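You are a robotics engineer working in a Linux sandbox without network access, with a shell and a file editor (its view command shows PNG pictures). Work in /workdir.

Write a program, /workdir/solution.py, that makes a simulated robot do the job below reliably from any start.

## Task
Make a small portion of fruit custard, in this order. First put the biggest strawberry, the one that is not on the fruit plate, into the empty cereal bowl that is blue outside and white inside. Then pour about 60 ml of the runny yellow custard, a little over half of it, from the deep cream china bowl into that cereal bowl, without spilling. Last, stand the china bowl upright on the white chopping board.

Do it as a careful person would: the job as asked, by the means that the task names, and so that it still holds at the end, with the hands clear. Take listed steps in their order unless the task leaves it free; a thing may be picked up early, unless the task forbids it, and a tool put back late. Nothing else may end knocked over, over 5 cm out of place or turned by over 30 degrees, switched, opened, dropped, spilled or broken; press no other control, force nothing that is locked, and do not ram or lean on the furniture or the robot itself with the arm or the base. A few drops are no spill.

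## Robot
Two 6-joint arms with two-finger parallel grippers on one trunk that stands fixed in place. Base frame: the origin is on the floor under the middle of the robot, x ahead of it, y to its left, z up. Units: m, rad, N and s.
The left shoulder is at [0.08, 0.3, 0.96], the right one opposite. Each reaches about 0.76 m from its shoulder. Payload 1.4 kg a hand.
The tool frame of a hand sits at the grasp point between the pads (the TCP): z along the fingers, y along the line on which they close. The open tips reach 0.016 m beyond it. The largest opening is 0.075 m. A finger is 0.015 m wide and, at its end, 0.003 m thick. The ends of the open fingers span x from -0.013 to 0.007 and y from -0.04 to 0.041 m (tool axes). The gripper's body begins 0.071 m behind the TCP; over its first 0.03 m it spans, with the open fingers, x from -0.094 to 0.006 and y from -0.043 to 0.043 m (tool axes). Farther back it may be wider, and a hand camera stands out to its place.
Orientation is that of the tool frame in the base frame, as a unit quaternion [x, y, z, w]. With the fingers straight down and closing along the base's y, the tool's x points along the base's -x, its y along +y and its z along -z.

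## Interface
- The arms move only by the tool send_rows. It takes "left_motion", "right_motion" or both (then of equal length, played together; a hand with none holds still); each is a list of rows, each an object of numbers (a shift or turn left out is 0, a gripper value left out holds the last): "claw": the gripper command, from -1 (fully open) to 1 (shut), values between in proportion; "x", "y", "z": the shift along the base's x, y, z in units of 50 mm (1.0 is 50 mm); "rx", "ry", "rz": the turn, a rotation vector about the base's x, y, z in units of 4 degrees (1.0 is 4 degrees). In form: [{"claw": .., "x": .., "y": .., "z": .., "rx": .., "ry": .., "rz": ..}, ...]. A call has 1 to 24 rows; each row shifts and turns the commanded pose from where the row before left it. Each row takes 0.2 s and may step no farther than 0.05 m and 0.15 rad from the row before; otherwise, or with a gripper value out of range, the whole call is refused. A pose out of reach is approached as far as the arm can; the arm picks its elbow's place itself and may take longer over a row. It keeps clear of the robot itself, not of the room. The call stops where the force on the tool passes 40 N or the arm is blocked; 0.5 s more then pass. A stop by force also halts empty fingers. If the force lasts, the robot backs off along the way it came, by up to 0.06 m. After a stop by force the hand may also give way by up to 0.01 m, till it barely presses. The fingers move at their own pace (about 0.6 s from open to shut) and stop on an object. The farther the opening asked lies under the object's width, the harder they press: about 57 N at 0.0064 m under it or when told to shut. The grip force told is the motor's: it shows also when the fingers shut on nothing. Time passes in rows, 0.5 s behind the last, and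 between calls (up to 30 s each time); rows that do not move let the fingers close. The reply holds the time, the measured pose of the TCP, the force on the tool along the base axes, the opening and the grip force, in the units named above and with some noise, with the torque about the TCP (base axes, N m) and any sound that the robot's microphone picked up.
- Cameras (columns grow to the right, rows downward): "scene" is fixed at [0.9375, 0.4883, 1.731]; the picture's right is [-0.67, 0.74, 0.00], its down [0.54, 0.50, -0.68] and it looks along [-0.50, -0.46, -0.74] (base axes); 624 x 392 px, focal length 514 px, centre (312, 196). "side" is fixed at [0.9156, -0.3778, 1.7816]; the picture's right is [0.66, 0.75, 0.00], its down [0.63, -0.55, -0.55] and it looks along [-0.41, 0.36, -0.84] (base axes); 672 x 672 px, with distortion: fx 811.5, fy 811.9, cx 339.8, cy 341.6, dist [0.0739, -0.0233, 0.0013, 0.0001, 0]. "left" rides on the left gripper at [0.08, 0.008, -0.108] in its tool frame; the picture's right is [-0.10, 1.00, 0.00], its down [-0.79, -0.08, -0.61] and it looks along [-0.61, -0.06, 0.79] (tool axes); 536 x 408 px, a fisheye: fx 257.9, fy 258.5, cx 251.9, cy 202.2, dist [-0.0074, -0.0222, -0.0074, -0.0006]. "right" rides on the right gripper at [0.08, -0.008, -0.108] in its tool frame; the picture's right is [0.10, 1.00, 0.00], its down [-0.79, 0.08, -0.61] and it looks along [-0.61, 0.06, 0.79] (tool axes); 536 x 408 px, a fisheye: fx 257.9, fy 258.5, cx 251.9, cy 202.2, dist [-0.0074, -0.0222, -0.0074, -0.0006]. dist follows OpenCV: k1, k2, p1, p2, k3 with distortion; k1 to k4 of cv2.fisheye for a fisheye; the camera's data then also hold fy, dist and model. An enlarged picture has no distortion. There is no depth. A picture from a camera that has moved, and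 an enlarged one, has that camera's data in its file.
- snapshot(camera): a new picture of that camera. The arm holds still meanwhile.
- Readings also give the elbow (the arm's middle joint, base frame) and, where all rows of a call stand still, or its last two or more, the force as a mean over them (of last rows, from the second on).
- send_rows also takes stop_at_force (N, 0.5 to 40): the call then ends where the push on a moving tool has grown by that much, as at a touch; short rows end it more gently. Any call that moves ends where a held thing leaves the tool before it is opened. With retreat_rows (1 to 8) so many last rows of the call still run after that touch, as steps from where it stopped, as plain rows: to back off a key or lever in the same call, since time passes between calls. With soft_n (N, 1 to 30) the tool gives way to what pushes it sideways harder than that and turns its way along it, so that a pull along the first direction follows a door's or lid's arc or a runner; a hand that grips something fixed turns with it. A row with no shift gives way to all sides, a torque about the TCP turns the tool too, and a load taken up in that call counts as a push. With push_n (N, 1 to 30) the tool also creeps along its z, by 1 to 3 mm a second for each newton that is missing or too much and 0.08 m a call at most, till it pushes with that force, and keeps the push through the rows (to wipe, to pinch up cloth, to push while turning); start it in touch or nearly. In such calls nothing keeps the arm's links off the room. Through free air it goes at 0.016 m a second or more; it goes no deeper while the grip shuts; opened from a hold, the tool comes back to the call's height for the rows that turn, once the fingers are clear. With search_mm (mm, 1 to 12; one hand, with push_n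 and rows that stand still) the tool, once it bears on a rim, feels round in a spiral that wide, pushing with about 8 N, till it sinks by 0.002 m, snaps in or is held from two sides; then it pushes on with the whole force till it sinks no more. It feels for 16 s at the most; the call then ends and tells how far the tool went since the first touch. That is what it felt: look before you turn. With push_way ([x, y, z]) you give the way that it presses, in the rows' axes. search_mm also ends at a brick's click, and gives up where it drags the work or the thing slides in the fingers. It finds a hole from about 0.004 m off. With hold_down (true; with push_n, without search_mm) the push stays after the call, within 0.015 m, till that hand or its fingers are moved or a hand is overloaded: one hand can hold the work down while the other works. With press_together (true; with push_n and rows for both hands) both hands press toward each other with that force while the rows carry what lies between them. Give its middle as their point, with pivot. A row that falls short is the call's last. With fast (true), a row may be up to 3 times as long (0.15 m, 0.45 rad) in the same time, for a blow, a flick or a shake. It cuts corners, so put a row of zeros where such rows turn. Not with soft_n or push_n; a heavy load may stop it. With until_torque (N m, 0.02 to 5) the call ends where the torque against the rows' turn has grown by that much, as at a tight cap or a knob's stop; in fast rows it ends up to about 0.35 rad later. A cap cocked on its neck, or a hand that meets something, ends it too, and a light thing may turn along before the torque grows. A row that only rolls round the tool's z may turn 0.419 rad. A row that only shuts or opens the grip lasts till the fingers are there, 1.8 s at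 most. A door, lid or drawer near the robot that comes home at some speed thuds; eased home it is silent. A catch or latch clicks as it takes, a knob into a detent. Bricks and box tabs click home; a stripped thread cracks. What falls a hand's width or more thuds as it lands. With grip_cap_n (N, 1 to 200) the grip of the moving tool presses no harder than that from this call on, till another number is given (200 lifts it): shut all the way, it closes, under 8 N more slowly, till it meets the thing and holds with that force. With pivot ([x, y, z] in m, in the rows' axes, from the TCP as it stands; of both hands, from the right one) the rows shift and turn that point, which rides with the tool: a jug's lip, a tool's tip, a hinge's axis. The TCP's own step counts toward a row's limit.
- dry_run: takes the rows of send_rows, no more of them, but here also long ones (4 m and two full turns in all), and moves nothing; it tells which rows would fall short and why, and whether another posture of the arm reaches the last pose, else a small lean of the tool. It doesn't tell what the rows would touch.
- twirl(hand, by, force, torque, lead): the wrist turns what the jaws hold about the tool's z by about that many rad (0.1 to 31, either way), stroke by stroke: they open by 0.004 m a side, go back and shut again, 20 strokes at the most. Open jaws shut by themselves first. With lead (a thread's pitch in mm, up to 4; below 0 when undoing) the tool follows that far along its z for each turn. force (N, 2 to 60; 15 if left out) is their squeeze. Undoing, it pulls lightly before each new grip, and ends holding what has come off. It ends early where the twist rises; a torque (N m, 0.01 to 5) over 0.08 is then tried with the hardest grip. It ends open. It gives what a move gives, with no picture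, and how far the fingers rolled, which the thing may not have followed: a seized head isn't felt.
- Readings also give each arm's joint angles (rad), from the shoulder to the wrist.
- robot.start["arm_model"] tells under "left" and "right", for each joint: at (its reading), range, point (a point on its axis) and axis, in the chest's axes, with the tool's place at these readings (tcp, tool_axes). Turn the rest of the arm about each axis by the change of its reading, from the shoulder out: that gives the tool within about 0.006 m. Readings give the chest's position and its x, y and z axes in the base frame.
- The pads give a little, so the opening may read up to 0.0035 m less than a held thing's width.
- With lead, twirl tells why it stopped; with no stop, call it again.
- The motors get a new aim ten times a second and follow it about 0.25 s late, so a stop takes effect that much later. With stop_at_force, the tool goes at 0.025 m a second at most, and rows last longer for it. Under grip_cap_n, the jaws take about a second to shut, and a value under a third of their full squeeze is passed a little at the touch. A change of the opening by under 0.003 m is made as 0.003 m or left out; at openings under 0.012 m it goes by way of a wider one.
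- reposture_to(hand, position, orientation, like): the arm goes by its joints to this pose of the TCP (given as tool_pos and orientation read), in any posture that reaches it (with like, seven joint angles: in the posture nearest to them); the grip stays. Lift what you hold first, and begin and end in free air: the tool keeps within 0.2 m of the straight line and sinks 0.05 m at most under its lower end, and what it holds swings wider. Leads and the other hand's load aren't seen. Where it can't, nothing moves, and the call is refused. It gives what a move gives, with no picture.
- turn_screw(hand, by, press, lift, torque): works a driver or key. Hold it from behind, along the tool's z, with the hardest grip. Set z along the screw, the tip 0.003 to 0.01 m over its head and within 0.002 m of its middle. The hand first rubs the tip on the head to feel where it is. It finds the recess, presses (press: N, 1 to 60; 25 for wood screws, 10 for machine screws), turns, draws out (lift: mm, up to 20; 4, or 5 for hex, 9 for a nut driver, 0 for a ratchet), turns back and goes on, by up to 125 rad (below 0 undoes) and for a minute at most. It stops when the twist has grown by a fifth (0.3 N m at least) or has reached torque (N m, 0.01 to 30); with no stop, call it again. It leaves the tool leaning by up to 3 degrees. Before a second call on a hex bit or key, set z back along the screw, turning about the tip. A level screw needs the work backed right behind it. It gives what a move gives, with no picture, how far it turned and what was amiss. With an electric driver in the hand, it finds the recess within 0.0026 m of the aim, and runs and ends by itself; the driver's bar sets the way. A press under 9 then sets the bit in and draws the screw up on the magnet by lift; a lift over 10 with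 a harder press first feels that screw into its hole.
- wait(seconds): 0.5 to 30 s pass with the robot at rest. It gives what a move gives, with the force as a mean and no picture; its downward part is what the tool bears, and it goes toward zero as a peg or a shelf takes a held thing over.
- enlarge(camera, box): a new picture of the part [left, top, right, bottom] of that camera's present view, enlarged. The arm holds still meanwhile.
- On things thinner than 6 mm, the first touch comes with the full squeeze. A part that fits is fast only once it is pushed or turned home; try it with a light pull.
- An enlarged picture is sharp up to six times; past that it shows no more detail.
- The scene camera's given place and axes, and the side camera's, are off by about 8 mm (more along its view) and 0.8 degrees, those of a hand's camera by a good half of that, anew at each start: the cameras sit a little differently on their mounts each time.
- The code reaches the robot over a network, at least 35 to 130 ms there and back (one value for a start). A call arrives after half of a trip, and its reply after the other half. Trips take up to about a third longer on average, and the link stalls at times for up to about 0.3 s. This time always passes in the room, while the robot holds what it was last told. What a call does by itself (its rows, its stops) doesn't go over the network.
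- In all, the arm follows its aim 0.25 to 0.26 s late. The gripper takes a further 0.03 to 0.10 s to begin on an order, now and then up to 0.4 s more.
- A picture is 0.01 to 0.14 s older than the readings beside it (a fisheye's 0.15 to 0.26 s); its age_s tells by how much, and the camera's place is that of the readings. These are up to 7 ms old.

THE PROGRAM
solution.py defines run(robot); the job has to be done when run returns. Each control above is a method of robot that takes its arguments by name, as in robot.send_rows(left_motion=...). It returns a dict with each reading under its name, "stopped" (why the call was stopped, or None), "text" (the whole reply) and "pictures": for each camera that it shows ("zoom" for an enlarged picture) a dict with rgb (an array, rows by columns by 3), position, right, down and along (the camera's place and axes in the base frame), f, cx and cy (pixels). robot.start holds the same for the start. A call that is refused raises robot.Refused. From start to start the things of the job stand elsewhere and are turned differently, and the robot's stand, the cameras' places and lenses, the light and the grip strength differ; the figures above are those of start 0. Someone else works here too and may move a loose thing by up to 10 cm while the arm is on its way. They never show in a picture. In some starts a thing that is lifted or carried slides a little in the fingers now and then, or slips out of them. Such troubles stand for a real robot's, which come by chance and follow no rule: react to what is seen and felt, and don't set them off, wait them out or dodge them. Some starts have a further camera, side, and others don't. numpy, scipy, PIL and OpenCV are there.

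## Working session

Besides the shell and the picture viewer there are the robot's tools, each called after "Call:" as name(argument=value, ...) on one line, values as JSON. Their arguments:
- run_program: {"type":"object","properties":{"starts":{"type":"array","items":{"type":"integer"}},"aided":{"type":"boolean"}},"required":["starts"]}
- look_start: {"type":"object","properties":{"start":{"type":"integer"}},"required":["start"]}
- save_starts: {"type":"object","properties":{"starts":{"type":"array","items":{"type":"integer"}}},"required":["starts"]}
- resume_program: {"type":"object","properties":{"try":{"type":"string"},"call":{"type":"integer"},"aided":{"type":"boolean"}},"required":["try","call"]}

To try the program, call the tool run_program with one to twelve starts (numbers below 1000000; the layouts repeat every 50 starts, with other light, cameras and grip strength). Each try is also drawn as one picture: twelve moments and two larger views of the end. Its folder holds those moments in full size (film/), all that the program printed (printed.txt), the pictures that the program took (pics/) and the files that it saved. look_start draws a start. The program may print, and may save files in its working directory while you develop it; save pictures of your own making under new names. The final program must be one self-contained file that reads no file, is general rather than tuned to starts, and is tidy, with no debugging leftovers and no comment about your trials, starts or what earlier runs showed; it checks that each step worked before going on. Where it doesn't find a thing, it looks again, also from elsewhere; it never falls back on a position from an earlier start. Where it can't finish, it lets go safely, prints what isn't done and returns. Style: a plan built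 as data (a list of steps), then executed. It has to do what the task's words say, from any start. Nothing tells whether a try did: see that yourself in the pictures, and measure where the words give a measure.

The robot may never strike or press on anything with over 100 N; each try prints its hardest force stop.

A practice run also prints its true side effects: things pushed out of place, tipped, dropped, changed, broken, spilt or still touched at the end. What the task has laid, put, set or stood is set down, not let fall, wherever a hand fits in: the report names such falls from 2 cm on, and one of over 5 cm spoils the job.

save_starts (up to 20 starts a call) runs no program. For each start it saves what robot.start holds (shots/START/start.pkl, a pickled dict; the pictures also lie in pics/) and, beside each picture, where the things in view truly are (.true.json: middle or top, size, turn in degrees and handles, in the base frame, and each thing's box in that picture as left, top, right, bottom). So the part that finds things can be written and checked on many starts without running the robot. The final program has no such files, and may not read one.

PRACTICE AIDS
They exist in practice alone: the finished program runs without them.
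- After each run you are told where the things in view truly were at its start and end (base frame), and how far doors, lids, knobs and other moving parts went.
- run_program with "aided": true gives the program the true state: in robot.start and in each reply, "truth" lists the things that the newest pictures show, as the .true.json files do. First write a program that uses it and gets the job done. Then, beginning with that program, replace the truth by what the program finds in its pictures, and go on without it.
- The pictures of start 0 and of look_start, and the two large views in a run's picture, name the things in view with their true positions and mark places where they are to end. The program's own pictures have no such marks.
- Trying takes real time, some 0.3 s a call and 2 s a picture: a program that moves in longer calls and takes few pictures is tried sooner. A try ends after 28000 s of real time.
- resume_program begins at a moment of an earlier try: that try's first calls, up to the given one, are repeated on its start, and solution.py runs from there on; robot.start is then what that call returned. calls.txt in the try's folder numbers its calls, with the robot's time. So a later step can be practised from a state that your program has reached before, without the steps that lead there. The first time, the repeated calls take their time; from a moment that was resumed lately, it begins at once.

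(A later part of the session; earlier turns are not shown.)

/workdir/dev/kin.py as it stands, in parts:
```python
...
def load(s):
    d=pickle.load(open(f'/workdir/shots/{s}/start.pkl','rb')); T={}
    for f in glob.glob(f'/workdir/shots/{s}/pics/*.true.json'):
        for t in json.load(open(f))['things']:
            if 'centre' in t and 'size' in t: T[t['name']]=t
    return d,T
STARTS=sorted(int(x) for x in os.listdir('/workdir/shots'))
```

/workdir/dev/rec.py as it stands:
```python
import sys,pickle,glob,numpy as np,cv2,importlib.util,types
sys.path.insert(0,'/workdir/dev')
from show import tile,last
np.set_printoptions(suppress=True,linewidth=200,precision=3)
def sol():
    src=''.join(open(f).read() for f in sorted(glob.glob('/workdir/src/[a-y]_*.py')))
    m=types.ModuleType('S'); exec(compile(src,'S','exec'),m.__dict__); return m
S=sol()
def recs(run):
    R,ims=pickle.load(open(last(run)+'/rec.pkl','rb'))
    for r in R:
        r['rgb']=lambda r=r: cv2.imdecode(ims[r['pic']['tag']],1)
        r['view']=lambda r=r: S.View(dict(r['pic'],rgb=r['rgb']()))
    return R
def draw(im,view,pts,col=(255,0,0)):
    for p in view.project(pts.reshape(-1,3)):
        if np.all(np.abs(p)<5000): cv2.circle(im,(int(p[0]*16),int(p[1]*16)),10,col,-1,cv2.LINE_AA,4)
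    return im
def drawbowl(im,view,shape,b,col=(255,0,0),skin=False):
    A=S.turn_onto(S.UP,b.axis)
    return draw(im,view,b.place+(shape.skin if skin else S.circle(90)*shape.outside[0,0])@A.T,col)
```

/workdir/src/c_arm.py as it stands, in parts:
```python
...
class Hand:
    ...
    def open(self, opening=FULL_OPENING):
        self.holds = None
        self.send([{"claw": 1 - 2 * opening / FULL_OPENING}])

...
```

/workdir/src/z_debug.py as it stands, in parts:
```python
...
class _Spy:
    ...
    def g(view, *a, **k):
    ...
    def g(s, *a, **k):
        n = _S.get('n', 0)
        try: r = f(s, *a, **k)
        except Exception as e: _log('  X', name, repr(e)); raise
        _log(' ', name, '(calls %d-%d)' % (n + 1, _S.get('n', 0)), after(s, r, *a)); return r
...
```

```bash
cd /workdir; cut -c1-210 runs/016_start11/log.txt | head -170
```

```text
   0.0 STEP find the things call 0
   0.0      find_berry 001_scene [486.4 10.5 916.0] tilt 0.0 sup 1.00 err [23.4 3.5 -2.0] truetilt 0
   0.0      find_berry 002_side [446.1 4.9 917.8] tilt 0.0 sup 1.00 err [-16.9 -2.1 -0.2] truetilt 0
   0.0      find_cereal 001_scene [739.9 12.3 961.5] tilt 0.9 sup 1.00 err [15.9 -4.7 -6.5] truetilt 0
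   0.0      find_cereal 002_side [712.6 16.1 972.1] tilt 1.0 sup 1.00 err [-11.4 -0.9 4.1] truetilt 0
   0.0      find_china 001_scene [633.9 -213.7 944.6] tilt 1.1 sup 0.99 err [20.9 0.3 -6.4] truetilt 0
   0.0      find_china 002_side [605.9 -215.3 962.0] tilt 0.9 sup 0.95 err [-7.1 -1.3 11.0] truetilt 0
   0.0      find_board 001_scene [604.0 284.0 912.0] tilt 90.0 sup 0.95 err [21.0 -1.0 0.0] truetilt 0
   0.0      find_board 002_side [568.0 288.0 912.0] tilt 90.0 sup 1.22 err [-15.0 3.0 0.0] truetilt 0
   0.0 STEP result True
   0.0 STEP put the strawberry into the cereal bowl call 2
   0.0   before open [396.2 -296.9 884.8] w 0.0751  TRUE big straw [463.0 7.0 918.0] tilt 0  TRUE china [613.0 -214.0 926.0] tilt 0  TRUE cereal bowl [724.0 17.0 934.0] tilt 0
   3.1     rim_grip_pose [718.4 -51.5 958.0] pitch 65 roll 16 rel [-7.9 -69.6 -10.0]
   8.2   swing (calls 5-5) right at [677.5 -70.7 1042.8] dq [-0.01 -0.   -0.01  0.02 -0.   -0.  ]
   9.7   settle (calls 6-7) right to [677.2 -67.0 1038.0] miss [1.1 0.8 -1.3] [-0.  -0.3  0.1] elbow 0.81
   9.7      find_cereal 008_right [728.0 22.4 970.8] tilt 5.5 sup 0.89 err [4.0 5.4 2.8] truetilt 0
   9.7   level_by (calls 9-8) right lean [ 1.6 -2.1 -4.8] shift [0.0 0.0 3.5]
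   9.7     rim_grip_pose [721.7 -53.4 958.0] pitch 65 roll 16 rel [-8.2 -69.5 -10.0]
  12.6   settle (calls 9-10) right to [699.0 -61.8 1002.0] miss [1.6 0.4 0.5] [ 0.6 -0.3  0.1] elbow 0.73
  12.6      find_cereal 011_right [733.8 14.2 970.7] tilt 0.8 sup 0.70 err [9.8 -2.8 2.7] truetilt 0
  12.6   level_by (calls 12-11) right lean [ 1.9 -2.3 -5.5] shift [0.0 0.0 1.8]
  12.6     rim_grip_pose [725.2 -55.8 958.0] pitch 65 roll 16 rel [-8.6 -69.5 -10.0]
  14.0   settle (calls 12-12) right to [702.5 -64.1 1002.0] miss [0.3 0.5 0.5] [-0.1 -0.2  0.1] elbow 0.69
  15.9   settle (calls 13-13) right to [725.2 -55.8 958.0] miss [-1.2 -0.0 -0.9] [-0.3  0.3  0. ] elbow 0.49
  17.5    WIDTH call 14 send_rows 0.0381 -> 0.0046 [0.7257, -0.0548, 0.9577]
  17.5   shut (calls 14-14) right at [725.7 -54.8 959.5] width 0.0046 force 50.4 TRUE big straw [463.0 7.0 918.0] tilt 0 TRUE china [613.0 -214.0 926.0] tilt 0
  20.1    MOVED cereal bowl [-26.0 -13.0 1.0] call 15 send_rows hand [0.6981, -0.0683, 0.9576]
  21.2    MOVED cereal bowl [-5.0 -4.0 -1.0] call 16 send_rows hand [0.6925, -0.0711, 0.9574]
  21.2   settle (calls 15-16) right to [690.8 -71.8 958.0] miss [1.7 0.7 1.2] [ 0.5 -0.7 -0.4] elbow 1.04
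  21.2   before open [692.5 -71.1 959.2] w 0.0046  TRUE big straw [463.0 7.0 918.0] tilt 0  TRUE china [613.0 -214.0 926.0] tilt 0  TRUE cereal bowl [692.0 0.0 935.0] tilt 2
  22.2    WIDTH call 17 send_rows 0.0046 -> 0.0348 [0.6885, -0.0736, 0.9479]
  25.8   settle (calls 18-19) right to [671.8 -78.6 999.2] miss [-0.5 -1.9 -1.7] [-0.4  0.4 -0.1] elbow 1.11
  29.7   swing (calls 21-21) right at [373.0 -295.1 1016.8] dq [ 0.   -0.   -0.02  0.02  0.    0.01]
  29.7      find_berry 022_scene [486.4 10.5 916.0] tilt 0.0 sup 1.00 err [23.4 3.5 -2.0] truetilt 0
  29.7      find_berry 023_side [446.0 5.2 917.6] tilt 0.0 sup 1.00 err [-17.0 -1.8 -0.4] truetilt 0
  29.7      find_cereal 022_scene [708.2 -8.5 958.0] tilt 1.3 sup 1.00 err [16.2 -7.5 -10.0] truetilt 0
  29.7      find_cereal 023_side [681.8 -2.0 973.6] tilt 0.9 sup 1.00 err [-10.2 -1.0 5.6] truetilt 0
  29.7      find_china 022_scene [633.9 -213.9 944.4] tilt 1.1 sup 0.99 err [20.9 0.1 -6.6] truetilt 0
  29.7      find_china 023_side [605.8 -215.3 961.7] tilt 0.8 sup 0.97 err [-7.2 -1.3 10.7] truetilt 0
  29.7   before open [373.0 -295.1 1016.8] w 0.0348  TRUE big straw [463.0 7.0 918.0] tilt 0  TRUE china [613.0 -214.0 926.0] tilt 0  TRUE cereal bowl [692.0 -1.0 934.0] tilt 0
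  32.1     berry_grip_pose [465.0 7.3 921.0] pitch 30 roll 14 rel [-1.6 -1.2 3.5]
  35.0   swing (calls 25-25) right at [461.8 5.4 1009.1] dq [ 0.   -0.02  0.02 -0.    0.01 -0.  ]
  35.8   settle (calls 26-26) right to [465.0 7.3 1006.0] miss [-0.4 1.6 -0.1] [ 0.2 -0.1  0.4] elbow 0.92
  35.8      find_berry 027_right [460.2 -1.1 919.2] tilt 0.0 sup 1.00 err [-2.8 -8.1 1.2] truetilt 0
  35.8   level_by (calls 28-27) right lean [ 1.9 -2.3 -5.5] shift [0.0 0.0 0.1]
  35.8     berry_grip_pose [458.6 -2.2 921.0] pitch 30 roll 14 rel [-1.6 -1.2 3.5]
  38.4   settle (calls 28-29) right to [458.6 -2.2 961.0] miss [-1.1 -0.4 -0.8] [0.2 0.1 0.1] elbow 1.24
  38.4      find_berry 030_right [459.9 -0.8 919.1] tilt 0.0 sup 1.00 err [-3.1 -7.8 1.1] truetilt 0
  38.4   level_by (calls 31-30) right lean [ 1.9 -2.3 -5.5] shift [0.0 0.0 -1.5]
  38.4     berry_grip_pose [458.3 -2.0 921.0] pitch 30 roll 14 rel [-1.6 -1.2 3.5]
  39.4   settle (calls 31-31) right to [458.3 -2.0 961.0] miss [-0.4 -0.9 -0.8] [-0.1  0.  -0. ] elbow 1.23
  44.3   settle (calls 32-36) right to [458.3 -2.0 921.0] miss [0.8 0.8 3.4] [ 0.3 -0.4 -0. ] elbow 1.36
  47.9    MOVED big straw [-1.0 -5.0 0.0] call 37 send_rows hand [0.4589, -0.0029, 0.9208]
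  47.9   shut (calls 37-37) right at [458.9 -2.9 919.3] width 0.0359 force 3.7 TRUE big straw [462.0 2.0 918.0] tilt 0 TRUE china [613.0 -214.0 926.0] tilt 0
  50.0     berry_release_pose [699.3 2.5 954.9] pitch 66 roll 0 rel [3.9 1.9 -13.1]
  53.4   swing (calls 40-40) right at [656.4 -11.4 1031.5] dq [ 0.01  0.01 -0.02  0.03  0.    0.01]
  54.2   settle (calls 41-41) right to [660.5 -15.8 1033.0] miss [2.2 0.4 -2.9] [ 0.1 -0.  -0. ] elbow 0.75
  54.2      find_cereal 042_right [695.8 -3.4 963.9] tilt 0.9 sup 0.81 err [3.8 -2.4 -4.1] truetilt 0
  54.2   level_by (calls 43-42) right lean [ 2.  -1.4 -5.5] shift [0.0 0.0 3.1]
  54.2     berry_release_pose [698.8 -2.0 954.9] pitch 66 roll 0 rel [3.9 1.8 -13.1]
  58.5   settle (calls 43-46) right to [659.8 -20.1 1033.0] miss [-1.2 0.3 2.6] [ 0.1 -0.2  0.2] elbow 0.86
  62.6   settle (calls 47-48) right to [698.8 -2.0 954.9] miss [1.7 -0.0 -0.5] [-0.1 -0.  -0.2] elbow 0.64
  62.6   before open [700.5 -2.0 954.4] w 0.0359  TRUE big straw [704.0 2.0 953.0] tilt 45  TRUE china [613.0 -214.0 926.0] tilt 0  TRUE cereal bowl [692.0 -1.0 934.0] tilt 0
  63.6    MOVED big straw [0.0 -2.0 -23.0] call 49 send_rows hand [0.7016, -0.0015, 0.9549]
  70.5   swing (calls 53-53) right at [378.2 -296.4 1016.7] dq [-0.    0.01 -0.04  0.02 -0.    0.01]
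  78.1   shut (calls 55-55) left at [398.0 297.1 1008.2] width 0.0003 force 0.1 TRUE big straw [704.0 0.0 930.0] tilt 45 TRUE china [613.0 -214.0 926.0] tilt 0
  82.5   swing (calls 56-56) left at [652.4 106.1 1143.3] dq [-0.01 -0.02  0.03 -0.01  0.   -0.  ]
  82.5      find_cereal 057_left [689.5 0.0 981.4] tilt 2.9 sup 1.00 err [-2.5 1.0 13.4] truetilt 0
  82.5   level_by (calls 58-57) left lean [-2.1 -0.5 -1.9] shift [0.0 0.0 -11.6]
  82.5      fit_cereal 058_left [681.9 0.2 966.0] tilt 0.6 sup 0.97 err [-10.1 1.2 -2.0] truetilt 0
  82.5      berry_in 058_left True
  82.5 STEP result True
  82.5 STEP pour 60 ml of custard into the cereal bowl call 58
  83.9   swing (calls 59-59) right at [372.4 -296.5 1012.3] dq [ 0.   -0.    0.    0.01  0.    0.  ]
  83.9      find_china 060_scene [633.7 -214.6 943.7] tilt 0.8 sup 0.99 err [20.7 -0.6 -7.3] truetilt 0
  83.9      find_china 061_side [606.0 -215.3 962.0] tilt 0.7 sup 0.97 err [-7.0 -1.3 11.0] truetilt 0
  83.9   before open [372.4 -296.5 1012.3] w 0.0497  TRUE big straw [704.0 0.0 930.0] tilt 45  TRUE china [613.0 -214.0 926.0] tilt 0  TRUE cereal bowl [692.0 -1.0 934.0] tilt 0
  86.1     rim_grip_pose [602.8 -256.4 935.0] pitch 58 roll 19 rel [-15.8 -46.4 -16.0]
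  88.7   swing (calls 63-63) right at [558.0 -260.2 1009.0] dq [-0.    0.    0.01 -0.01 -0.   -0.01]
  90.2   settle (calls 64-65) right to [559.0 -259.9 1015.0] miss [0.2 -0.4 0.8] [-0.  -0.2 -0. ] elbow 1.81
  90.2      find_china 066_right [618.3 -215.9 948.8] tilt 2.1 sup 0.99 err [5.3 -1.9 -2.2] truetilt 0
  90.2   level_by (calls 67-66) right lean [ 0.7 -2.9 -4.6] shift [0.0 0.0 2.6]
  90.2     rim_grip_pose [604.3 -261.3 935.0] pitch 58 roll 19 rel [-16.3 -46.2 -16.0]
  93.4   settle (calls 67-68) right to [580.1 -263.0 979.0] miss [1.0 1.1 2.3] [ 0.2 -0.3  0. ] elbow 1.77
  93.4      find_china 069_right [621.3 -216.6 950.4] tilt 0.1 sup 0.88 err [8.3 -2.6 -0.6] truetilt 0
  93.4   level_by (calls 70-69) right lean [ 0.7 -2.9 -4.7] shift [0.0 0.0 3.3]
  93.4     rim_grip_pose [604.8 -262.8 935.0] pitch 58 roll 19 rel [-16.4 -46.2 -16.0]
  94.7   settle (calls 70-70) right to [580.7 -264.4 979.0] miss [0.9 0.2 -1.6] [ 0.   0.2 -0.1] elbow 1.77
  97.5   settle (calls 71-72) right to [604.8 -262.8 935.0] miss [0.6 0.5 0.7] [-0.1 -0.1  0.1] elbow 1.76
  98.8    WIDTH call 73 send_rows 0.0367 -> 0.0065 [0.6062, -0.2626, 0.9333]
  98.8   shut (calls 73-73) right at [606.2 -262.6 936.6] width 0.0065 force 51.5 TRUE big straw [704.0 0.0 930.0] tilt 45 TRUE china [612.0 -216.0 927.0] tilt 3
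 104.2   settle (calls 75-76) right to [557.1 -266.0 1022.0] miss [0.2 -0.3 -1.0] [0.  0.5 0.2] elbow 1.74
 104.2      find_cereal 077_left [681.4 1.5 968.2] tilt 0.3 sup 1.00 err [-10.6 2.5 0.2] truetilt 0
 104.2   level_by (calls 78-77) left lean [-2.2 -0.4 -2.2] shift [0.0 0.0 -12.1]
 104.2      fit_cereal 078_left [681.5 -0.2 965.8] tilt 0.5 sup 0.97 err [-10.5 0.8 -2.2] truetilt 0
 108.7    WIDTH call 79 send_rows 0.0065 -> 0.0059 [0.6679, -0.1212, 1.0297]
 109.5   settle (calls 79-80) right to [666.5 -117.6 1022.0] miss [0.1 -0.8 2.8] [-0.  -0.6 -0.3] elbow 0.82
 109.5      find_cereal 081_left [680.7 1.1 967.9] tilt 0.2 sup 0.89 err [-11.3 2.1 -0.1] truetilt 0
 109.5   level_by (calls 82-81) left lean [-2.3 -0.4 -2.3] shift [0.0 0.0 -12.0]
 109.5      fit_cereal 082_left [681.2 -0.1 966.0] tilt 0.6 sup 0.82 err [-10.8 0.9 -2.0] truetilt 0
 109.5      find_china 083_left [662.5 -72.0 1034.9] tilt 2.9 sup 0.81 err [-14.5 1.0 -2.1] truetilt 3
 112.6   settle (calls 84-85) right to [667.7 -130.0 1029.5] miss [-0.1 1.0 -1.1] [-0.   0.2  0.3] elbow 0.70
 112.6      find_cereal 086_left [701.3 0.6 968.2] tilt 0.1 sup 0.87 err [9.3 1.6 0.2] truetilt 0
 112.6   level_by (calls 87-86) left lean [-2.3 -0.4 -2.2] shift [21.1 -0.5 -12.2]
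 112.6      fit_cereal 087_left [702.6 -0.6 965.8] tilt 0.5 sup 0.82 err [10.6 0.4 -2.2] truetilt 0
 112.6      find_china 088_left [679.7 -78.6 1037.2] tilt 0.1 sup 0.77 err [7.7 1.4 -1.8] truetilt 0
 112.6   aim (calls 77-88) grip [5.2 49.6 3.4] [-0.774  0.298 -0.56 ] target [671.2 -26.8 968.0] yaw 51 lip 45 lean [ 0.7 -2.9 -4.7] TRUE cereal bowl [692.0 -1.0 934.0] tilt 0
 115.7      find_china 090_left [680.3 -81.5 1036.9] tilt 0.2 sup 0.78 err [8.3 -0.5 -2.1] truetilt 0
 115.7      custard_in 090_left 110.44537945013766
 118.3      find_china 092_left [680.3 -81.7 1036.9] tilt 0.2 sup 0.76 err [8.3 -0.7 -2.1] truetilt 0
 118.3      custard_in 092_left 110.48426010387429
 118.3   gauge (calls 89-92) CUSTARD 110.5 POURED 0.0
 123.1   tip (calls 93-95) to 20.0 read 19.5 TRUE china [695.0 -79.0 1000.0] tilt 19
 129.4    WIDTH call 99 send_rows 0.0059 -> 0.0054 [0.6815, -0.1116, 1.0516]
 129.4   tip (calls 96-99) to 36.7 read 33.2 TRUE china [694.0 -78.0 1024.0] tilt 36
 131.0    WIDTH call 100 send_rows 0.0054 -> 0.0051 [0.6786, -0.1195, 1.0586]
 131.0   tip (calls 100-100) to 21.4 read 22.2 TRUE china [692.0 -78.0 1036.0] tilt 28
 136.2   tip (calls 102-103) to 0.0 read 0.4 TRUE china [681.0 -82.0 1000.0] tilt 10
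 136.2      find_cereal 104_left [702.3 -2.0 967.9] tilt 0.2 sup 0.84 err [10.3 -1.0 -0.1] truetilt 0
 136.2   level_by (calls 105-104) left lean [-2.3 -0.3 -2.4] shift [21.5 -3.2 -12.2]
 136.2      fit_cereal 105_left [702.8 -3.2 966.0] tilt 0.5 sup 0.80 err [10.8 -2.2 -2.0] truetilt 0
 138.4   settle (calls 106-107) right to [667.7 -132.7 1029.2] miss [-1.2 -0.4 2.4] [ 0.  -0.  -0.2] elbow 0.72
 138.4      find_cereal 108_left [701.8 -2.1 968.2] tilt 0.1 sup 0.88 err [9.8 -1.1 0.2] truetilt 0
 138.4   level_by (calls 109-108) left lean [-2.2 -0.3 -2.3] shift [21.5 -3.2 -12.4]
 138.4      fit_cereal 109_left [703.0 -3.3 965.9] tilt 0.5 sup 0.84 err [11.0 -2.3 -2.1] truetilt 0
 138.4      find_china 110_left [682.9 -84.1 1036.8] tilt 9.6 sup 0.84 err [3.9 0.9 -1.2] truetilt 10
 138.4   X aim Trouble('the right hand cannot reach over the cereal bowl')
 138.4      find_cereal 111_left [698.6 -3.7 968.1] tilt 0.0 sup 0.89 err [6.6 -2.7 0.1] truetilt 0
 138.4   level_by (calls 112-111) left lean [-2.2 -0.3 -2.3] shift [18.1 -4.7 -12.6]
 138.4      fit_cereal 112_left [699.7 -4.9 965.8] tilt 0.4 sup 0.86 err [7.7 -3.9 -2.2] truetilt 0
 138.4   X aim Trouble('the right hand cannot reach over the cereal bowl')
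 138.4      find_cereal 113_left [698.7 -3.8 967.9] tilt 0.1 sup 0.90 err [6.7 -2.8 -0.1] truetilt 0
 138.4   level_by (calls 114-113) left lean [-2.2 -0.3 -2.4] shift [18.1 -4.7 -12.6]
 138.4      fit_cereal 114_left [699.6 -4.9 965.8] tilt 0.4 sup 0.84 err [7.6 -3.9 -2.2] truetilt 0
 138.4   X aim Trouble('the right hand cannot reach over the cereal bowl')
 138.4 STEP result False
 138.4 STEP clear the hands call 114
 144.8   settle (calls 115-116) right to [557.4 -266.3 1032.0] miss [-3.0 0.1 2.5] [0.1 0.1 0.1] elbow 1.44
 150.1   settle (calls 118-119) right to [605.1 -263.1 963.0] miss [1.0 -0.5 -0.2] [ 0.1  0.1 -0.1] elbow 1.41
 152.8   touch_down (calls 120-122) z-h 16.2 TRUE china [621.0 -218.0 944.0] tilt 2
 152.8   before open [608.8 -263.3 961.2] w 0.0049  TRUE big straw [704.0 0.0 930.0] tilt 45  TRUE china [621.0 -218.0 944.0] tilt 2  TRUE cereal bowl [692.0 -1.0 934.0] tilt 0
 153.8    WIDTH call 123 send_rows 0.0049 -> 0.0348 [0.6152, -0.2627, 0.963]
 156.0   settle (calls 124-124) right to [586.8 -264.8 1001.2] miss [4.3 1.0 -1.8] [ 0.4 -0.5 -0. ] elbow 1.41
 159.6   swing (calls 126-126) right at [372.6 -294.7 1014.7] dq [ 0.   -0.   -0.01  0.01 -0.    0.01]
 163.8   swing (calls 127-127) left at [396.4 291.6 991.6] dq [ 0.    0.02 -0.01 -0.01 -0.    0.01]
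 163.8 STEP result True
 163.8 cpu 14
```

```bash
cd /workdir; cat dev/kin.py | head -30; cat dev/t12.py; python - <<'E'
import json,glob,numpy as np
t=json.load(open(glob.glob('shots/6/pics/*scene.true.json')[0]))
for x in (t if isinstance(t,list) else t.get('things',t)): print({k:v for k,v in x.items() if k not in('box',)})
E
```

```text
import numpy as np, pickle, json, glob, os
from scipy.spatial.transform import Rotation as Rot
J=[0,1,3,4,5,6]
def skew(a): return np.array([[0,-a[2],a[1]],[a[2],0,-a[0]],[-a[1],a[0],0]])
class Arm:
    def __init__(s,start,side):
        m=start['arm_model'][side]; c=np.array(start['chest position'])
        s.at=np.array(m['at'])[J]; s.lo,s.hi=np.array(m['range'])[J].T
        s.pt=np.array(m['point'])[J]+c; ax=np.array(m['axis'])[J]; s.ax=ax/np.linalg.norm(ax,axis=1)[:,None]
        s.tcp=np.array(m['tcp'])+c; s.R0=Rot.from_matrix(np.array(m['tool_axes']).T).as_matrix()
        s.K=[skew(a) for a in s.ax]; s.K2=[k@k for k in s.K]
    def fk(s,q):
        R=np.eye(3); t=np.zeros(3); P=np.empty((6,3)); A=np.empty((6,3))
        for i in range(6):
            P[i]=R@s.pt[i]+t; A[i]=R@s.ax[i]
            d=q[i]-s.at[i]
            R=R@(np.eye(3)+np.sin(d)*s.K[i]+(1-np.cos(d))*s.K2[i]); t=P[i]-R@s.pt[i]
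        return R@s.tcp+t,R@s.R0,P,A
    def ik(s,p,R,q=None,it=40,m=0.0):
        q=s.at.copy() if q is None else q.copy()
        for _ in range(it):
            pp,RR,P,A=s.fk(q)
            E=R@RR.T
            e=np.r_[p-pp,0.2*Rot.from_matrix(E).as_rotvec()]
            if e@e<1e-8: break
            Jm=np.vstack([np.cross(A,pp-P).T,0.2*A.T])
            dq=np.linalg.solve(Jm.T@Jm+1e-4*np.eye(6),Jm.T@e)
            dq*=min(1,0.5/np.abs(dq).max())
            q=np.clip(q+dq,s.lo+m,s.hi-m)
        return q,np.linalg.norm(e)
from rec import *
from kin import load,STARTS
from multiprocessing import Pool
class R:
    def __init__(s,d): s.start=d
def one(s):
    d,T=load(s); h=S.Hand(R(d),'right',dict(d)); P=lambda n,z: S.at_height(T[n]['centre'],z)
    berry,cer,chi=P('big strawberry',S.BERRY_Z),P('cereal bowl',S.CEREAL_Z),P('deep china bowl',S.CHINA_Z)
    board=S.Seen(P('chopping board',S.BOARD_Z),S.heading(T['chopping board']['yaw']*S.DEG),1)
    bowls=[(S.CEREAL,cer),(S.CHINA,chi)]; sh=S.SHOULDERS
    o='%2d %s berry R%.2f L%.2f cereal R%.3f L%.2f china R%.2f board R%.2f L%.2f |'%(s,'side' if 'side' in d['pictures'] else '    ',*[S.flat_distance(p,sh[k]) for p,k in ((berry,1),(berry,0),(cer,1),(cer,0),(chi,1),(board.place,1),(board.place,0))])
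    g=S.CHINA_PINCH; R_=S.flat_distance(cer,sh[1]); dr=''
    if R_>S.EASY_REACH:
        try:
            p,A=S.rim_grip_pose(h,cer,S.CEREAL_PINCHES,[(S.BERRY_LUMP,berry),(S.CHINA,chi)],S.MOST_DRAW); dr='DRAW pitch %.0f '%(S.angle_between(A[:,2],-S.UP)/S.DEG)
            cer=cer-min(R_-S.EASY_REACH+0.02,S.MOST_DRAW)*S.heading(h.arm.bearing(cer)); bowls=[(S.CEREAL,cer),(S.CHINA,chi)]; dr+='berrydist %.3f '%S.flat_distance(cer,berry)
        except S.Trouble: dr='NODRAW '
    o+=dr
    def tr(f):
        try: return f()
        except S.Trouble: return 'NONE'
    def rel():
        p,A=S.berry_release_pose(h,cer,bowls); return 'fall %2.0f'%(1000*((p+A[:,2]*S.BERRY_AHEAD)[2]-cer[2]-S.CEREAL.floor-S.BERRY_RADIUS))
    def pour():
        p=S.pour_plan(h,g,cer); return 'lipoff %2.0f yaw %2.0f lip %2.0f'%(1000*S.flat_distance(p.target,cer),(p.yaw-h.arm.bearing(cer))/S.DEG,p.lip/S.DEG)
    def stand():
        p,A=S.china_stand_pose(h,g,board,cer); return 'margin %2.0f'%(1000*S.board_margin(board,p+A@g.place))
    return o+' '.join([tr(lambda:S.berry_grip_pose(h,berry,bowls) and ''),tr(rel),tr(lambda:S.rim_grip_pose(h,chi,[g],bowls[:1]) and ''),tr(pour),tr(stand)])
if __name__=='__main__':
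    for o in Pool(2).map(one,[int(a) for a in sys.argv[1:]] or STARTS): print(o)
{'name': 'big strawberry', 'centre': [0.463, 0.025, 0.918], 'size': [0.039, 0.038, 0.035], 'yaw': 98.0, 'tilt': 0, 'foot_top_z': [0.9, 0.935]}
{'name': 'cereal bowl', 'centre': [0.662, -0.04, 0.934], 'size': [0.15, 0.148, 0.068], 'yaw': -101.0, 'tilt': 0, 'foot_top_z': [0.9, 0.968]}
{'name': 'deep china bowl', 'centre': [0.581, -0.257, 0.926], 'size': [0.11, 0.108, 0.051], 'yaw': 147.0, 'tilt': 0, 'foot_top_z': [0.9, 0.951]}
{'name': 'chopping board', 'top': [0.553, 0.35, 0.912], 'size': [0.24, 0.16], 'yaw': -178.0}
{'name': 'chopping board', 'centre': [0.553, 0.35, 0.906], 'size': [0.3, 0.2, 0.012], 'yaw': -178.0, 'tilt': 0, 'foot_top_z': [0.9, 0.912]}
{'name': 'top counter drawer', 'centre': [0.682, -0.2, 0.771], 'handles': [[0.437, -0.2, 0.789]], 'moves': 'slides', 'axis': [-1.0, 0.0, 0.0], 'now': 0.0, 'shut_open': [0.0, 0.475]}
{'name': 'spoon', 'centre': [0.732, -0.265, 0.909], 'size': [0.189, 0.039, 0.018], 'yaw': 85.0, 'tilt': 0, 'foot_top_z': [0.9, 0.918], 'handles': [[0.73, -0.291, 0.908]]}
{'name': 'second counter drawer', 'centre': [0.682, -0.2, 0.629], 'handles': [[0.437, -0.2, 0.647]], 'moves': 'slides', 'axis': [-1.0, 0.0, 0.0], 'now': 0.0, 'shut_open': [0.0, 0.475]}
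{'name': 'baking cupboard door', 'centre': [0.484, 0.413, 0.506], 'handles': [[0.437, 0.144, 0.738]], 'moves': 'turns', 'axis': [0.0, 0.0, -1.0], 'pivot': [0.475, 0.718, 0.505], 'now': 0.0, 'shut_open': [0.0, 108.0]}
```

View /workdir/start0/pics/000_side.png

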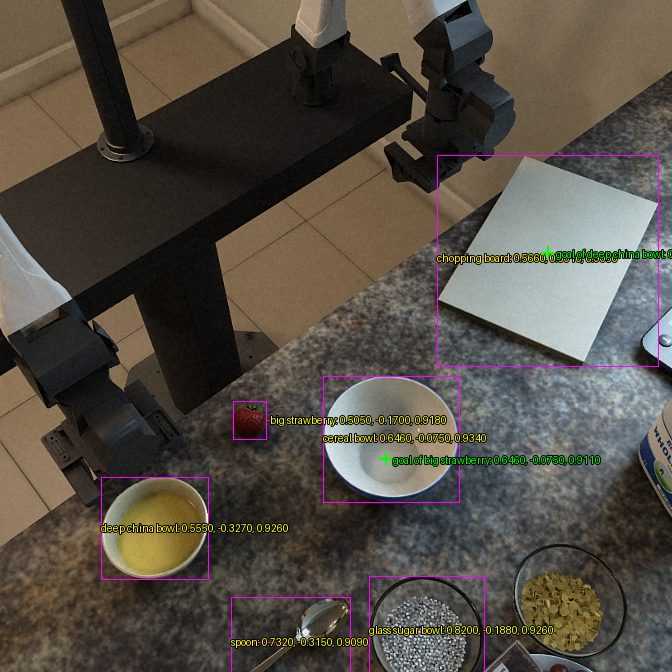

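```bash
cd /workdir/dev; sed -n 30,60p kin.py; cat > t23.py <<'E'
from kin import *
import numpy as np
for s in STARTS:
    d,T=load(s); g=lambda n:np.array(T[n]['centre'][:2]) if n in T else np.array([np.nan]*2)
    b=T['chopping board']
    others=[(n,np.array(t['centre'][:2])) for n,t in T.items() if 'size' in t and 'centre' in t and n not in('big strawberry','cereal bowl','deep china bowl','chopping board') and t['centre'][2]>0.9]
    near=min(others,key=lambda o:o[1][0])
    print(s,'edge',T.get('top counter drawer',{}).get('handles',[[0]])[0][0],'berry',g('big strawberry'),'cer',g('cereal bowl'),'chi',g('deep china bowl'),'board',g('chopping board'),int(b['yaw']%180),'R%.2f'%np.linalg.norm(g('chopping board')-[.08,-.3]),near[0][:12],near[1])
E
python t23.py; python t12.py | cut -d'|' -f2 | awk '{print $NF}' | tr '\n' ' '
```

```text
        return q,np.linalg.norm(e)
def load(s):
    d=pickle.load(open(f'/workdir/shots/{s}/start.pkl','rb')); T={}
    for f in glob.glob(f'/workdir/shots/{s}/pics/*.true.json'):
        for t in json.load(open(f))['things']:
            if 'centre' in t and 'size' in t: T[t['name']]=t
    return d,T
STARTS=sorted(int(x) for x in os.listdir('/workdir/shots'))
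0 edge 0 berry [ 0.505 -0.17 ] cer [ 0.646 -0.075] chi [ 0.555 -0.327] board [0.566 0.301] 110 R0.77 spoon [ 0.732 -0.315]
1 edge 0 berry [ 0.46  -0.085] cer [ 0.623 -0.147] chi [ 0.572 -0.378] board [0.476 0.165] 99 R0.61 spoon [ 0.682 -0.365]
2 edge 0 berry [ 0.556 -0.012] cer [ 0.707 -0.028] chi [ 0.557 -0.237] board [0.615 0.234] 99 R0.76 spoon [ 0.782 -0.315]
3 edge 0 berry [ 0.428 -0.006] cer [ 0.612 -0.039] chi [ 0.554 -0.32 ] board [0.476 0.314] 98 R0.73 spoon [ 0.682 -0.315]
4 edge 0 berry [ 0.422 -0.009] cer [ 0.592 -0.145] chi [ 0.495 -0.332] board [0.492 0.227] 69 R0.67 spoon [ 0.682 -0.365]
5 edge 0 berry [ 0.458 -0.155] cer [ 0.592 -0.095] chi [ 0.553 -0.36 ] board [0.521 0.229] 99 R0.69 spoon [ 0.682 -0.315]
6 edge 0 berry [0.463 0.025] cer [ 0.662 -0.04 ] chi [ 0.581 -0.257] board [0.553 0.35 ] 2 R0.80 spoon [ 0.732 -0.265]
7 edge 0 berry [ 0.448 -0.128] cer [ 0.601 -0.051] chi [ 0.536 -0.261] board [0.483 0.222] 101 R0.66 spoon [ 0.682 -0.315]
8 edge 0 berry [ 0.414 -0.075] cer [ 0.625 -0.105] chi [ 0.559 -0.3  ] board [0.509 0.219] 96 R0.67 spoon [ 0.682 -0.315]
9 edge 0 berry [ 0.514 -0.128] cer [ 0.691 -0.077] chi [ 0.625 -0.37 ] board [0.607 0.276] 91 R0.78 spoon [ 0.732 -0.365]
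10 edge 0 berry [ 0.465 -0.183] cer [ 0.642 -0.145] chi [ 0.531 -0.306] board [0.557 0.106] 98 R0.63 spoon [ 0.732 -0.365]
11 edge 0 berry [0.463 0.007] cer [0.724 0.017] chi [ 0.613 -0.214] board [0.583 0.285] 99 R0.77 spoon [ 0.732 -0.265]
12 edge 0 berry [ 0.426 -0.169] cer [ 0.598 -0.112] chi [ 0.538 -0.414] board [0.501 0.251] 90 R0.69 spoon [ 0.682 -0.365]
13 edge 0 berry [ 0.534 -0.033] cer [ 0.673 -0.085] chi [ 0.587 -0.309] board [0.562 0.242] 97 R0.73 spoon [ 0.732 -0.365]
14 edge 0 berry [ 0.467 -0.027] cer [ 0.605 -0.088] chi [ 0.544 -0.352] board [0.527 0.185] 77 R0.66 spoon [ 0.682 -0.315]
15 edge 0 berry [0.468 0.062] cer [0.672 0.03 ] chi [ 0.579 -0.267] board [0.58  0.291] 90 R0.77 spoon [ 0.732 -0.265]
16 edge 0 berry [ 0.415 -0.019] cer [ 0.62  -0.051] chi [ 0.455 -0.283] board [0.497 0.269] 106 R0.71 spoon [ 0.682 -0.315]
17 edge 0 berry [ 0.461 -0.164] cer [ 0.611 -0.072] chi [ 0.578 -0.342] board [0.506 0.129] 0 R0.60 spoon [ 0.682 -0.315]
18 edge 0 berry [0.476 0.074] cer [0.603 0.003] chi [ 0.552 -0.269] board [0.569 0.289] 83 R0.77 spoon [ 0.732 -0.265]
19 edge 0 berry [ 0.449 -0.061] cer [ 0.669 -0.08 ] chi [ 0.529 -0.371] board [0.554 0.222] 93 R0.71 spoon [ 0.682 -0.365]
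20 edge 0 berry [0.505 0.008] cer [ 0.632 -0.066] chi [ 0.564 -0.283] board [0.556 0.276] 113 R0.75 spoon [ 0.732 -0.315]
21 edge 0 berry [ 0.441 -0.138] cer [ 0.606 -0.074] chi [ 0.544 -0.301] board [0.491 0.238] 96 R0.68 spoon [ 0.682 -0.265]
22 edge 0 berry [ 0.431 -0.16 ] cer [ 0.592 -0.095] chi [ 0.508 -0.285] board [0.497 0.149] 93 R0.61 spoon [ 0.682 -0.315]
23 edge 0 berry [ 0.452 -0.039] cer [ 0.634 -0.006] chi [ 0.512 -0.345] board [0.536 0.292] 82 R0.75 spoon [ 0.682 -0.315]
24 edge 0 berry [ 0.442 -0.148] cer [ 0.574 -0.057] chi [ 0.504 -0.251] board [0.499 0.29 ] 68 R0.72 spoon [ 0.682 -0.315]
25 edge 0 berry [ 0.58  -0.135] cer [0.689 0.024] chi [ 0.436 -0.203] board [0.492 0.361] 74 R0.78 spoon [ 0.682 -0.265]
26 edge 0 berry [ 0.563 -0.026] cer [0.692 0.005] chi [ 0.553 -0.18 ] board [0.619 0.285] 89 R0.80 spoon [ 0.782 -0.215]
27 edge 0 berry [ 0.432 -0.017] cer [ 0.592 -0.095] chi [ 0.523 -0.273] board [0.483 0.206] 99 R0.65 spoon [ 0.682 -0.315]
28 edge 0 berry [ 0.413 -0.118] cer [ 0.613 -0.042] chi [ 0.446 -0.291] board [0.501 0.277] 74 R0.71 spoon [ 0.682 -0.315]
29 edge 0 berry [ 0.395 -0.104] cer [ 0.516 -0.039] chi [ 0.419 -0.219] board [0.455 0.225] 75 R0.65 spoon [ 0.632 -0.265]
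30 edge 0 berry [ 0.434 -0.055] cer [ 0.586 -0.104] chi [ 0.556 -0.391] board [0.516 0.156] 91 R0.63 spoon [ 0.682 -0.365]
31 edge 0 berry [ 0.413 -0.089] cer [ 0.537 -0.063] chi [ 0.454 -0.324] board [0.438 0.228] 102 R0.64 spoon [ 0.632 -0.315]
33 edge 0 berry [ 0.465 -0.018] cer [ 0.611 -0.091] chi [ 0.511 -0.258] board [0.511 0.23 ] 80 R0.68 spoon [ 0.682 -0.315]
34 edge 0 berry [ 0.554 -0.024] cer [ 0.546 -0.15 ] chi [ 0.527 -0.304] board [0.51  0.264] 78 R0.71 spoon [ 0.682 -0.365]
35 edge 0 berry [ 0.417 -0.066] cer [ 0.612 -0.044] chi [ 0.45  -0.249] board [0.51  0.221] 80 R0.68 spoon [ 0.682 -0.315]
36 edge 0 berry [ 0.466 -0.074] cer [ 0.592 -0.095] chi [ 0.472 -0.258] board [0.528 0.182] 93 R0.66 spoon [ 0.682 -0.315]
37 edge 0 berry [0.496 0.068] cer [ 0.601 -0.057] chi [ 0.454 -0.266] board [0.512 0.349] 90 R0.78 spoon [ 0.682 -0.315]
38 edge 0 berry [0.478 0.003] cer [ 0.608 -0.131] chi [ 0.503 -0.309] board [0.513 0.317] 106 R0.75 spoon [ 0.682 -0.315]
39 edge 0 berry [ 0.5   -0.154] cer [ 0.726 -0.038] chi [ 0.508 -0.289] board [0.568 0.238] 85 R0.73 spoon [ 0.732 -0.315]
60 80 70 80 80 80 40 80 80 60 80 60 80 80 80 60 80 80 78 80 70 80 80 78 80 66 48 80 84 80 80 80 80 80 80 80 60 78 80 
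```

```bash
cd /workdir; for s in 26 6 2 5 7; do echo == $s; awk '/STEP stand/{p=1} p' runs/016_start$s/log.txt | grep -E "find_board|stand_pose|touch_down|before open|settle|find_china" | cut -c1-170 | head -$([ $s = 26 ] && echo 14 || echo 7); grep " aim " runs/016_start$s/log.txt | cut -c1-200; done
```

```text
== 26
 202.5      find_board 169_scene [616.0 288.0 912.0] tilt 90.0 sup 1.17 err [-3.0 3.0 0.0] truetilt 0
 202.5      find_board 170_side [620.0 296.0 912.0] tilt 90.0 sup 1.12 err [1.0 11.0 0.0] truetilt 0
 202.5     china_stand_pose [560.0 124.0 953.3] pitch 56 roll 17 rel 
 208.4   settle (calls 171-172) right to [528.5 97.3 1028.3] miss [-0.7 -0.7 1.7] [ 0.2 -0.1  0.2] elbow 0.89
 211.9   settle (calls 174-174) right to [560.0 124.0 971.3] miss [-0.1 1.3 1.1] [ 0.3 -0.5  0.2] elbow 0.71
 218.4   touch_down (calls 175-181) z-h -0.2 TRUE china [547.0 177.0 939.0] tilt 2
 218.4   before open [565.2 129.7 953.1] w 0.0069  TRUE big straw [681.0 4.0 928.0] tilt 12  TRUE china [547.0 177.0 939.0] tilt 2  TRUE cereal bowl [660.0 -8.0 934.0] ti
 223.3   settle (calls 183-184) right to [548.4 115.4 993.1] miss [-0.9 -0.6 -1.2] [ 0.1  0.1 -0. ] elbow 0.91
 229.8      find_china 187_scene [542.6 173.2 955.9] tilt 4.7 sup 0.87 err [-4.4 -4.8 -7.1] truetilt 0
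 229.8      find_board 187_scene [616.0 288.0 912.0] tilt 90.0 sup 0.91 err [-3.0 3.0 0.0] truetilt 0
 232.2      find_china 190_scene [543.2 172.2 954.4] tilt 4.2 sup 0.85 err [-3.8 -5.8 -8.6] truetilt 0
 232.2      find_china 191_side [548.9 186.8 965.3] tilt 2.1 sup 0.84 err [1.9 8.8 2.3] truetilt 0
 232.2   before open [374.2 -299.0 1016.8] w 0.0370  TRUE big straw [681.0 4.0 928.0] tilt 12  TRUE china [547.0 178.0 938.0] tilt 0  TRUE cereal bowl [660.0 -8.0 934.0] 
 238.1   settle (calls 194-194) right to [520.6 107.9 1015.0] miss [-0.3 0.2 3.4] [ 0.2 -0.3 -0. ] elbow 1.05
 123.7   aim (calls 91-103) grip [3.8 50.3 2.6] [-0.772  0.29  -0.565] target [665.1 -19.5 968.0] yaw 51 lip 45 lean [-1.  -2.1  0.5] TRUE cereal bowl [660.0 -8.0 934.0] tilt 0
 155.8   aim (calls 124-130) grip [4.1 50.2 2.8] [-0.771  0.289 -0.567] target [666.5 -22.5 968.0] yaw 51 lip 45 lean [-1.  -2.1  0.5] TRUE cereal bowl [660.0 -8.0 934.0] tilt 0
 192.2   aim (calls 153-161) grip [4.1 50.1 2.8] [-0.774  0.289 -0.564] target [665.3 -21.4 968.0] yaw 51 lip 45 lean [-1.  -2.1  0.5] TRUE cereal bowl [660.0 -8.0 934.0] tilt 0
== 6
 172.8      find_board 143_scene [540.0 344.0 912.0] tilt 90.0 sup 0.40 err [-13.0 -6.0 0.0] truetilt 0
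 172.8      find_board 144_side [552.0 348.0 912.0] tilt 90.0 sup 0.83 err [-1.0 -2.0 0.0] truetilt 0
 174.4      find_board 146_scene [540.0 344.0 912.0] tilt 90.0 sup 0.38 err [-13.0 -6.0 0.0] truetilt 0
 174.4      find_board 147_side [552.0 348.0 912.0] tilt 90.0 sup 0.83 err [-1.0 -2.0 0.0] truetilt 0
 175.9      find_board 149_scene [540.0 344.0 912.0] tilt 90.0 sup 0.40 err [-13.0 -6.0 0.0] truetilt 0
 175.9      find_board 150_side [552.0 348.0 912.0] tilt 90.0 sup 0.84 err [-1.0 -2.0 0.0] truetilt 0
 181.1   settle (calls 151-152) right to [517.6 -299.8 1031.6] miss [-3.0 0.0 3.3] [ 0.2 -0.2 -0.3] elbow 1.74
  94.4   aim (calls 66-79) grip [6.2 49.3 4.2] [-0.765  0.294 -0.574] target [668.5 -51.1 968.0] yaw 51 lip 45 lean [-2.4 -3.8  2.4] TRUE cereal bowl [662.0 -40.0 934.0] tilt 0
 127.3   aim (calls 101-106) grip [6.3 49.3 4.3] [-0.766  0.29  -0.574] target [668.7 -50.2 968.0] yaw 51 lip 45 lean [-2.4 -3.8  2.4] TRUE cereal bowl [662.0 -40.0 934.0] tilt 0
 162.2   aim (calls 129-135) grip [7.0 49.0 4.8] [-0.742  0.295 -0.602] target [668.8 -52.0 968.0] yaw 51 lip 45 lean [-2.4 -3.8  2.4] TRUE cereal bowl [662.0 -40.0 934.0] tilt 0
== 2
 197.0      find_board 151_scene [620.0 240.0 912.0] tilt 90.0 sup 0.91
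 197.0      find_board 152_side [612.0 244.0 912.0] tilt 90.0 sup 0.81
 197.0     china_stand_pose [599.2 98.3 957.4] pitch 56 roll 17 rel 
 203.1   settle (calls 153-154) right to [566.0 73.8 1032.4] miss [-1.3 -0.3 1.2] [ 0.2 -0.   0.2] elbow 0.90
 207.8   settle (calls 156-157) right to [599.2 98.3 975.4] miss [-0.0 -0.1 -1.1] [-0.2  0.1  0.3] elbow 0.72
 212.8   touch_down (calls 158-162) z-h -1.3 TRUE china [596.0 137.0 938.0] tilt 1
 212.8   before open [602.2 100.8 956.0] w 0.0066  TRUE big straw [696.0 -42.0 926.0] tilt 0  TRUE china [596.0 137.0 938.0] tilt 1  TRUE cereal bowl [676.0 -43.0 934.0] 
 116.9   aim (calls 78-88) grip [7.0 49.0 4.7] [-0.776  0.292 -0.56 ] target [682.9 -44.5 968.0] yaw 51 lip 45 lean [ 2.1  3.2 -2.6] TRUE cereal bowl [676.0 -43.0 934.0] tilt 0
 150.8   aim (calls 109-115) grip [6.5 49.1 4.4] [-0.781  0.292 -0.553] target [683.1 -44.8 968.0] yaw 51 lip 45 lean [ 2.1  3.2 -2.6] TRUE cereal bowl [676.0 -43.0 934.0] tilt 0
 186.0   aim (calls 137-143) grip [7.3 48.8 5.0] [-0.779  0.289 -0.556] target [684.8 -46.8 968.0] yaw 51 lip 45 lean [ 2.1  3.2 -2.6] TRUE cereal bowl [676.0 -43.0 934.0] tilt 0
== 5
 160.3      find_board 119_scene [524.0 228.0 912.0] tilt 90.0 sup 1.08
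 160.3      find_board 120_side [528.0 244.0 912.0] tilt 90.0 sup 1.21
 160.3     china_stand_pose [548.8 123.0 953.1] pitch 54 roll 17 rel 
 166.6   settle (calls 121-121) right to [517.6 96.0 1028.1] miss [3.3 -6.5 -0.0] [-0.4 -0.2  0.9] elbow 1.04
 170.6   settle (calls 123-123) right to [548.8 123.0 971.1] miss [0.1 1.4 1.5] [ 0.4 -0.4 -0.2] elbow 0.91
 177.8   touch_down (calls 124-130) z-h 2.3 TRUE china [550.0 168.0 938.0] tilt 2
 177.8   before open [554.7 130.2 955.4] w 0.0065  TRUE big straw [607.0 -85.0 926.0] tilt 0  TRUE china [550.0 168.0 938.0] tilt 2  TRUE cereal bowl [592.0 -95.0 934.0] 
  81.0   aim (calls 48-58) grip [4.1 50.1 2.8] [-0.759  0.282 -0.587] target [596.7 -99.0 968.0] yaw 63 lip 45 lean [-0.1  3.2 -0.5] TRUE cereal bowl [592.0 -95.0 934.0] tilt 0
 114.5   aim (calls 79-84) grip [4.4 50.0 3.0] [-0.758  0.28  -0.589] target [597.1 -97.8 968.0] yaw 63 lip 45 lean [-0.1  3.2 -0.5] TRUE cereal bowl [592.0 -95.0 934.0] tilt 0
 149.2   aim (calls 106-111) grip [3.9 50.2 2.6] [-0.759  0.286 -0.585] target [596.4 -100.7 968.0] yaw 63 lip 45 lean [-0.1  3.2 -0.5] TRUE cereal bowl [592.0 -95.0 934.0] tilt 0
== 7
 176.7      find_board 137_scene [496.0 204.0 912.0] tilt 90.0 sup 0.69
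 176.7      find_board 138_side [484.0 220.0 912.0] tilt 90.0 sup 1.06
 176.7     china_stand_pose [526.0 101.9 952.9] pitch 55 roll 17 rel 
 182.4   settle (calls 139-139) right to [494.8 74.9 1027.9] miss [4.8 -4.7 -3.0] [-0.8 -0.5  0.3] elbow 1.06
 186.1   settle (calls 141-141) right to [526.0 101.9 970.9] miss [-0.8 -1.0 -3.4] [-0.1  0.4 -0.3] elbow 0.93
 194.2   touch_down (calls 142-149) z-h 0.0 TRUE china [506.0 164.0 939.0] tilt 3
 194.2   before open [531.4 109.5 952.9] w 0.0064  TRUE big straw [575.0 -43.0 923.0] tilt 146  TRUE china [506.0 164.0 939.0] tilt 3  TRUE cereal bowl [601.0 -51.0 934.0
  89.7   aim (calls 55-69) grip [5.4 49.6 3.8] [-0.758  0.293 -0.583] target [620.8 -57.4 968.0] yaw 63 lip 45 lean [-4.8 -6.3  5.3] TRUE cereal bowl [601.0 -51.0 934.0] tilt 0
 127.0   aim (calls 91-99) grip [4.3 50.0 3.0] [-0.768  0.287 -0.573] target [620.4 -58.6 968.0] yaw 57 lip 45 lean [-4.8 -6.3  5.3] TRUE cereal bowl [601.0 -51.0 934.0] tilt 0
 165.4   aim (calls 122-129) grip [4.2 50.1 2.9] [-0.76   0.3   -0.576] target [621.3 -60.7 968.0] yaw 63 lip 45 lean [-4.8 -6.3  5.3] TRUE cereal bowl [601.0 -51.0 934.0] tilt 0
```

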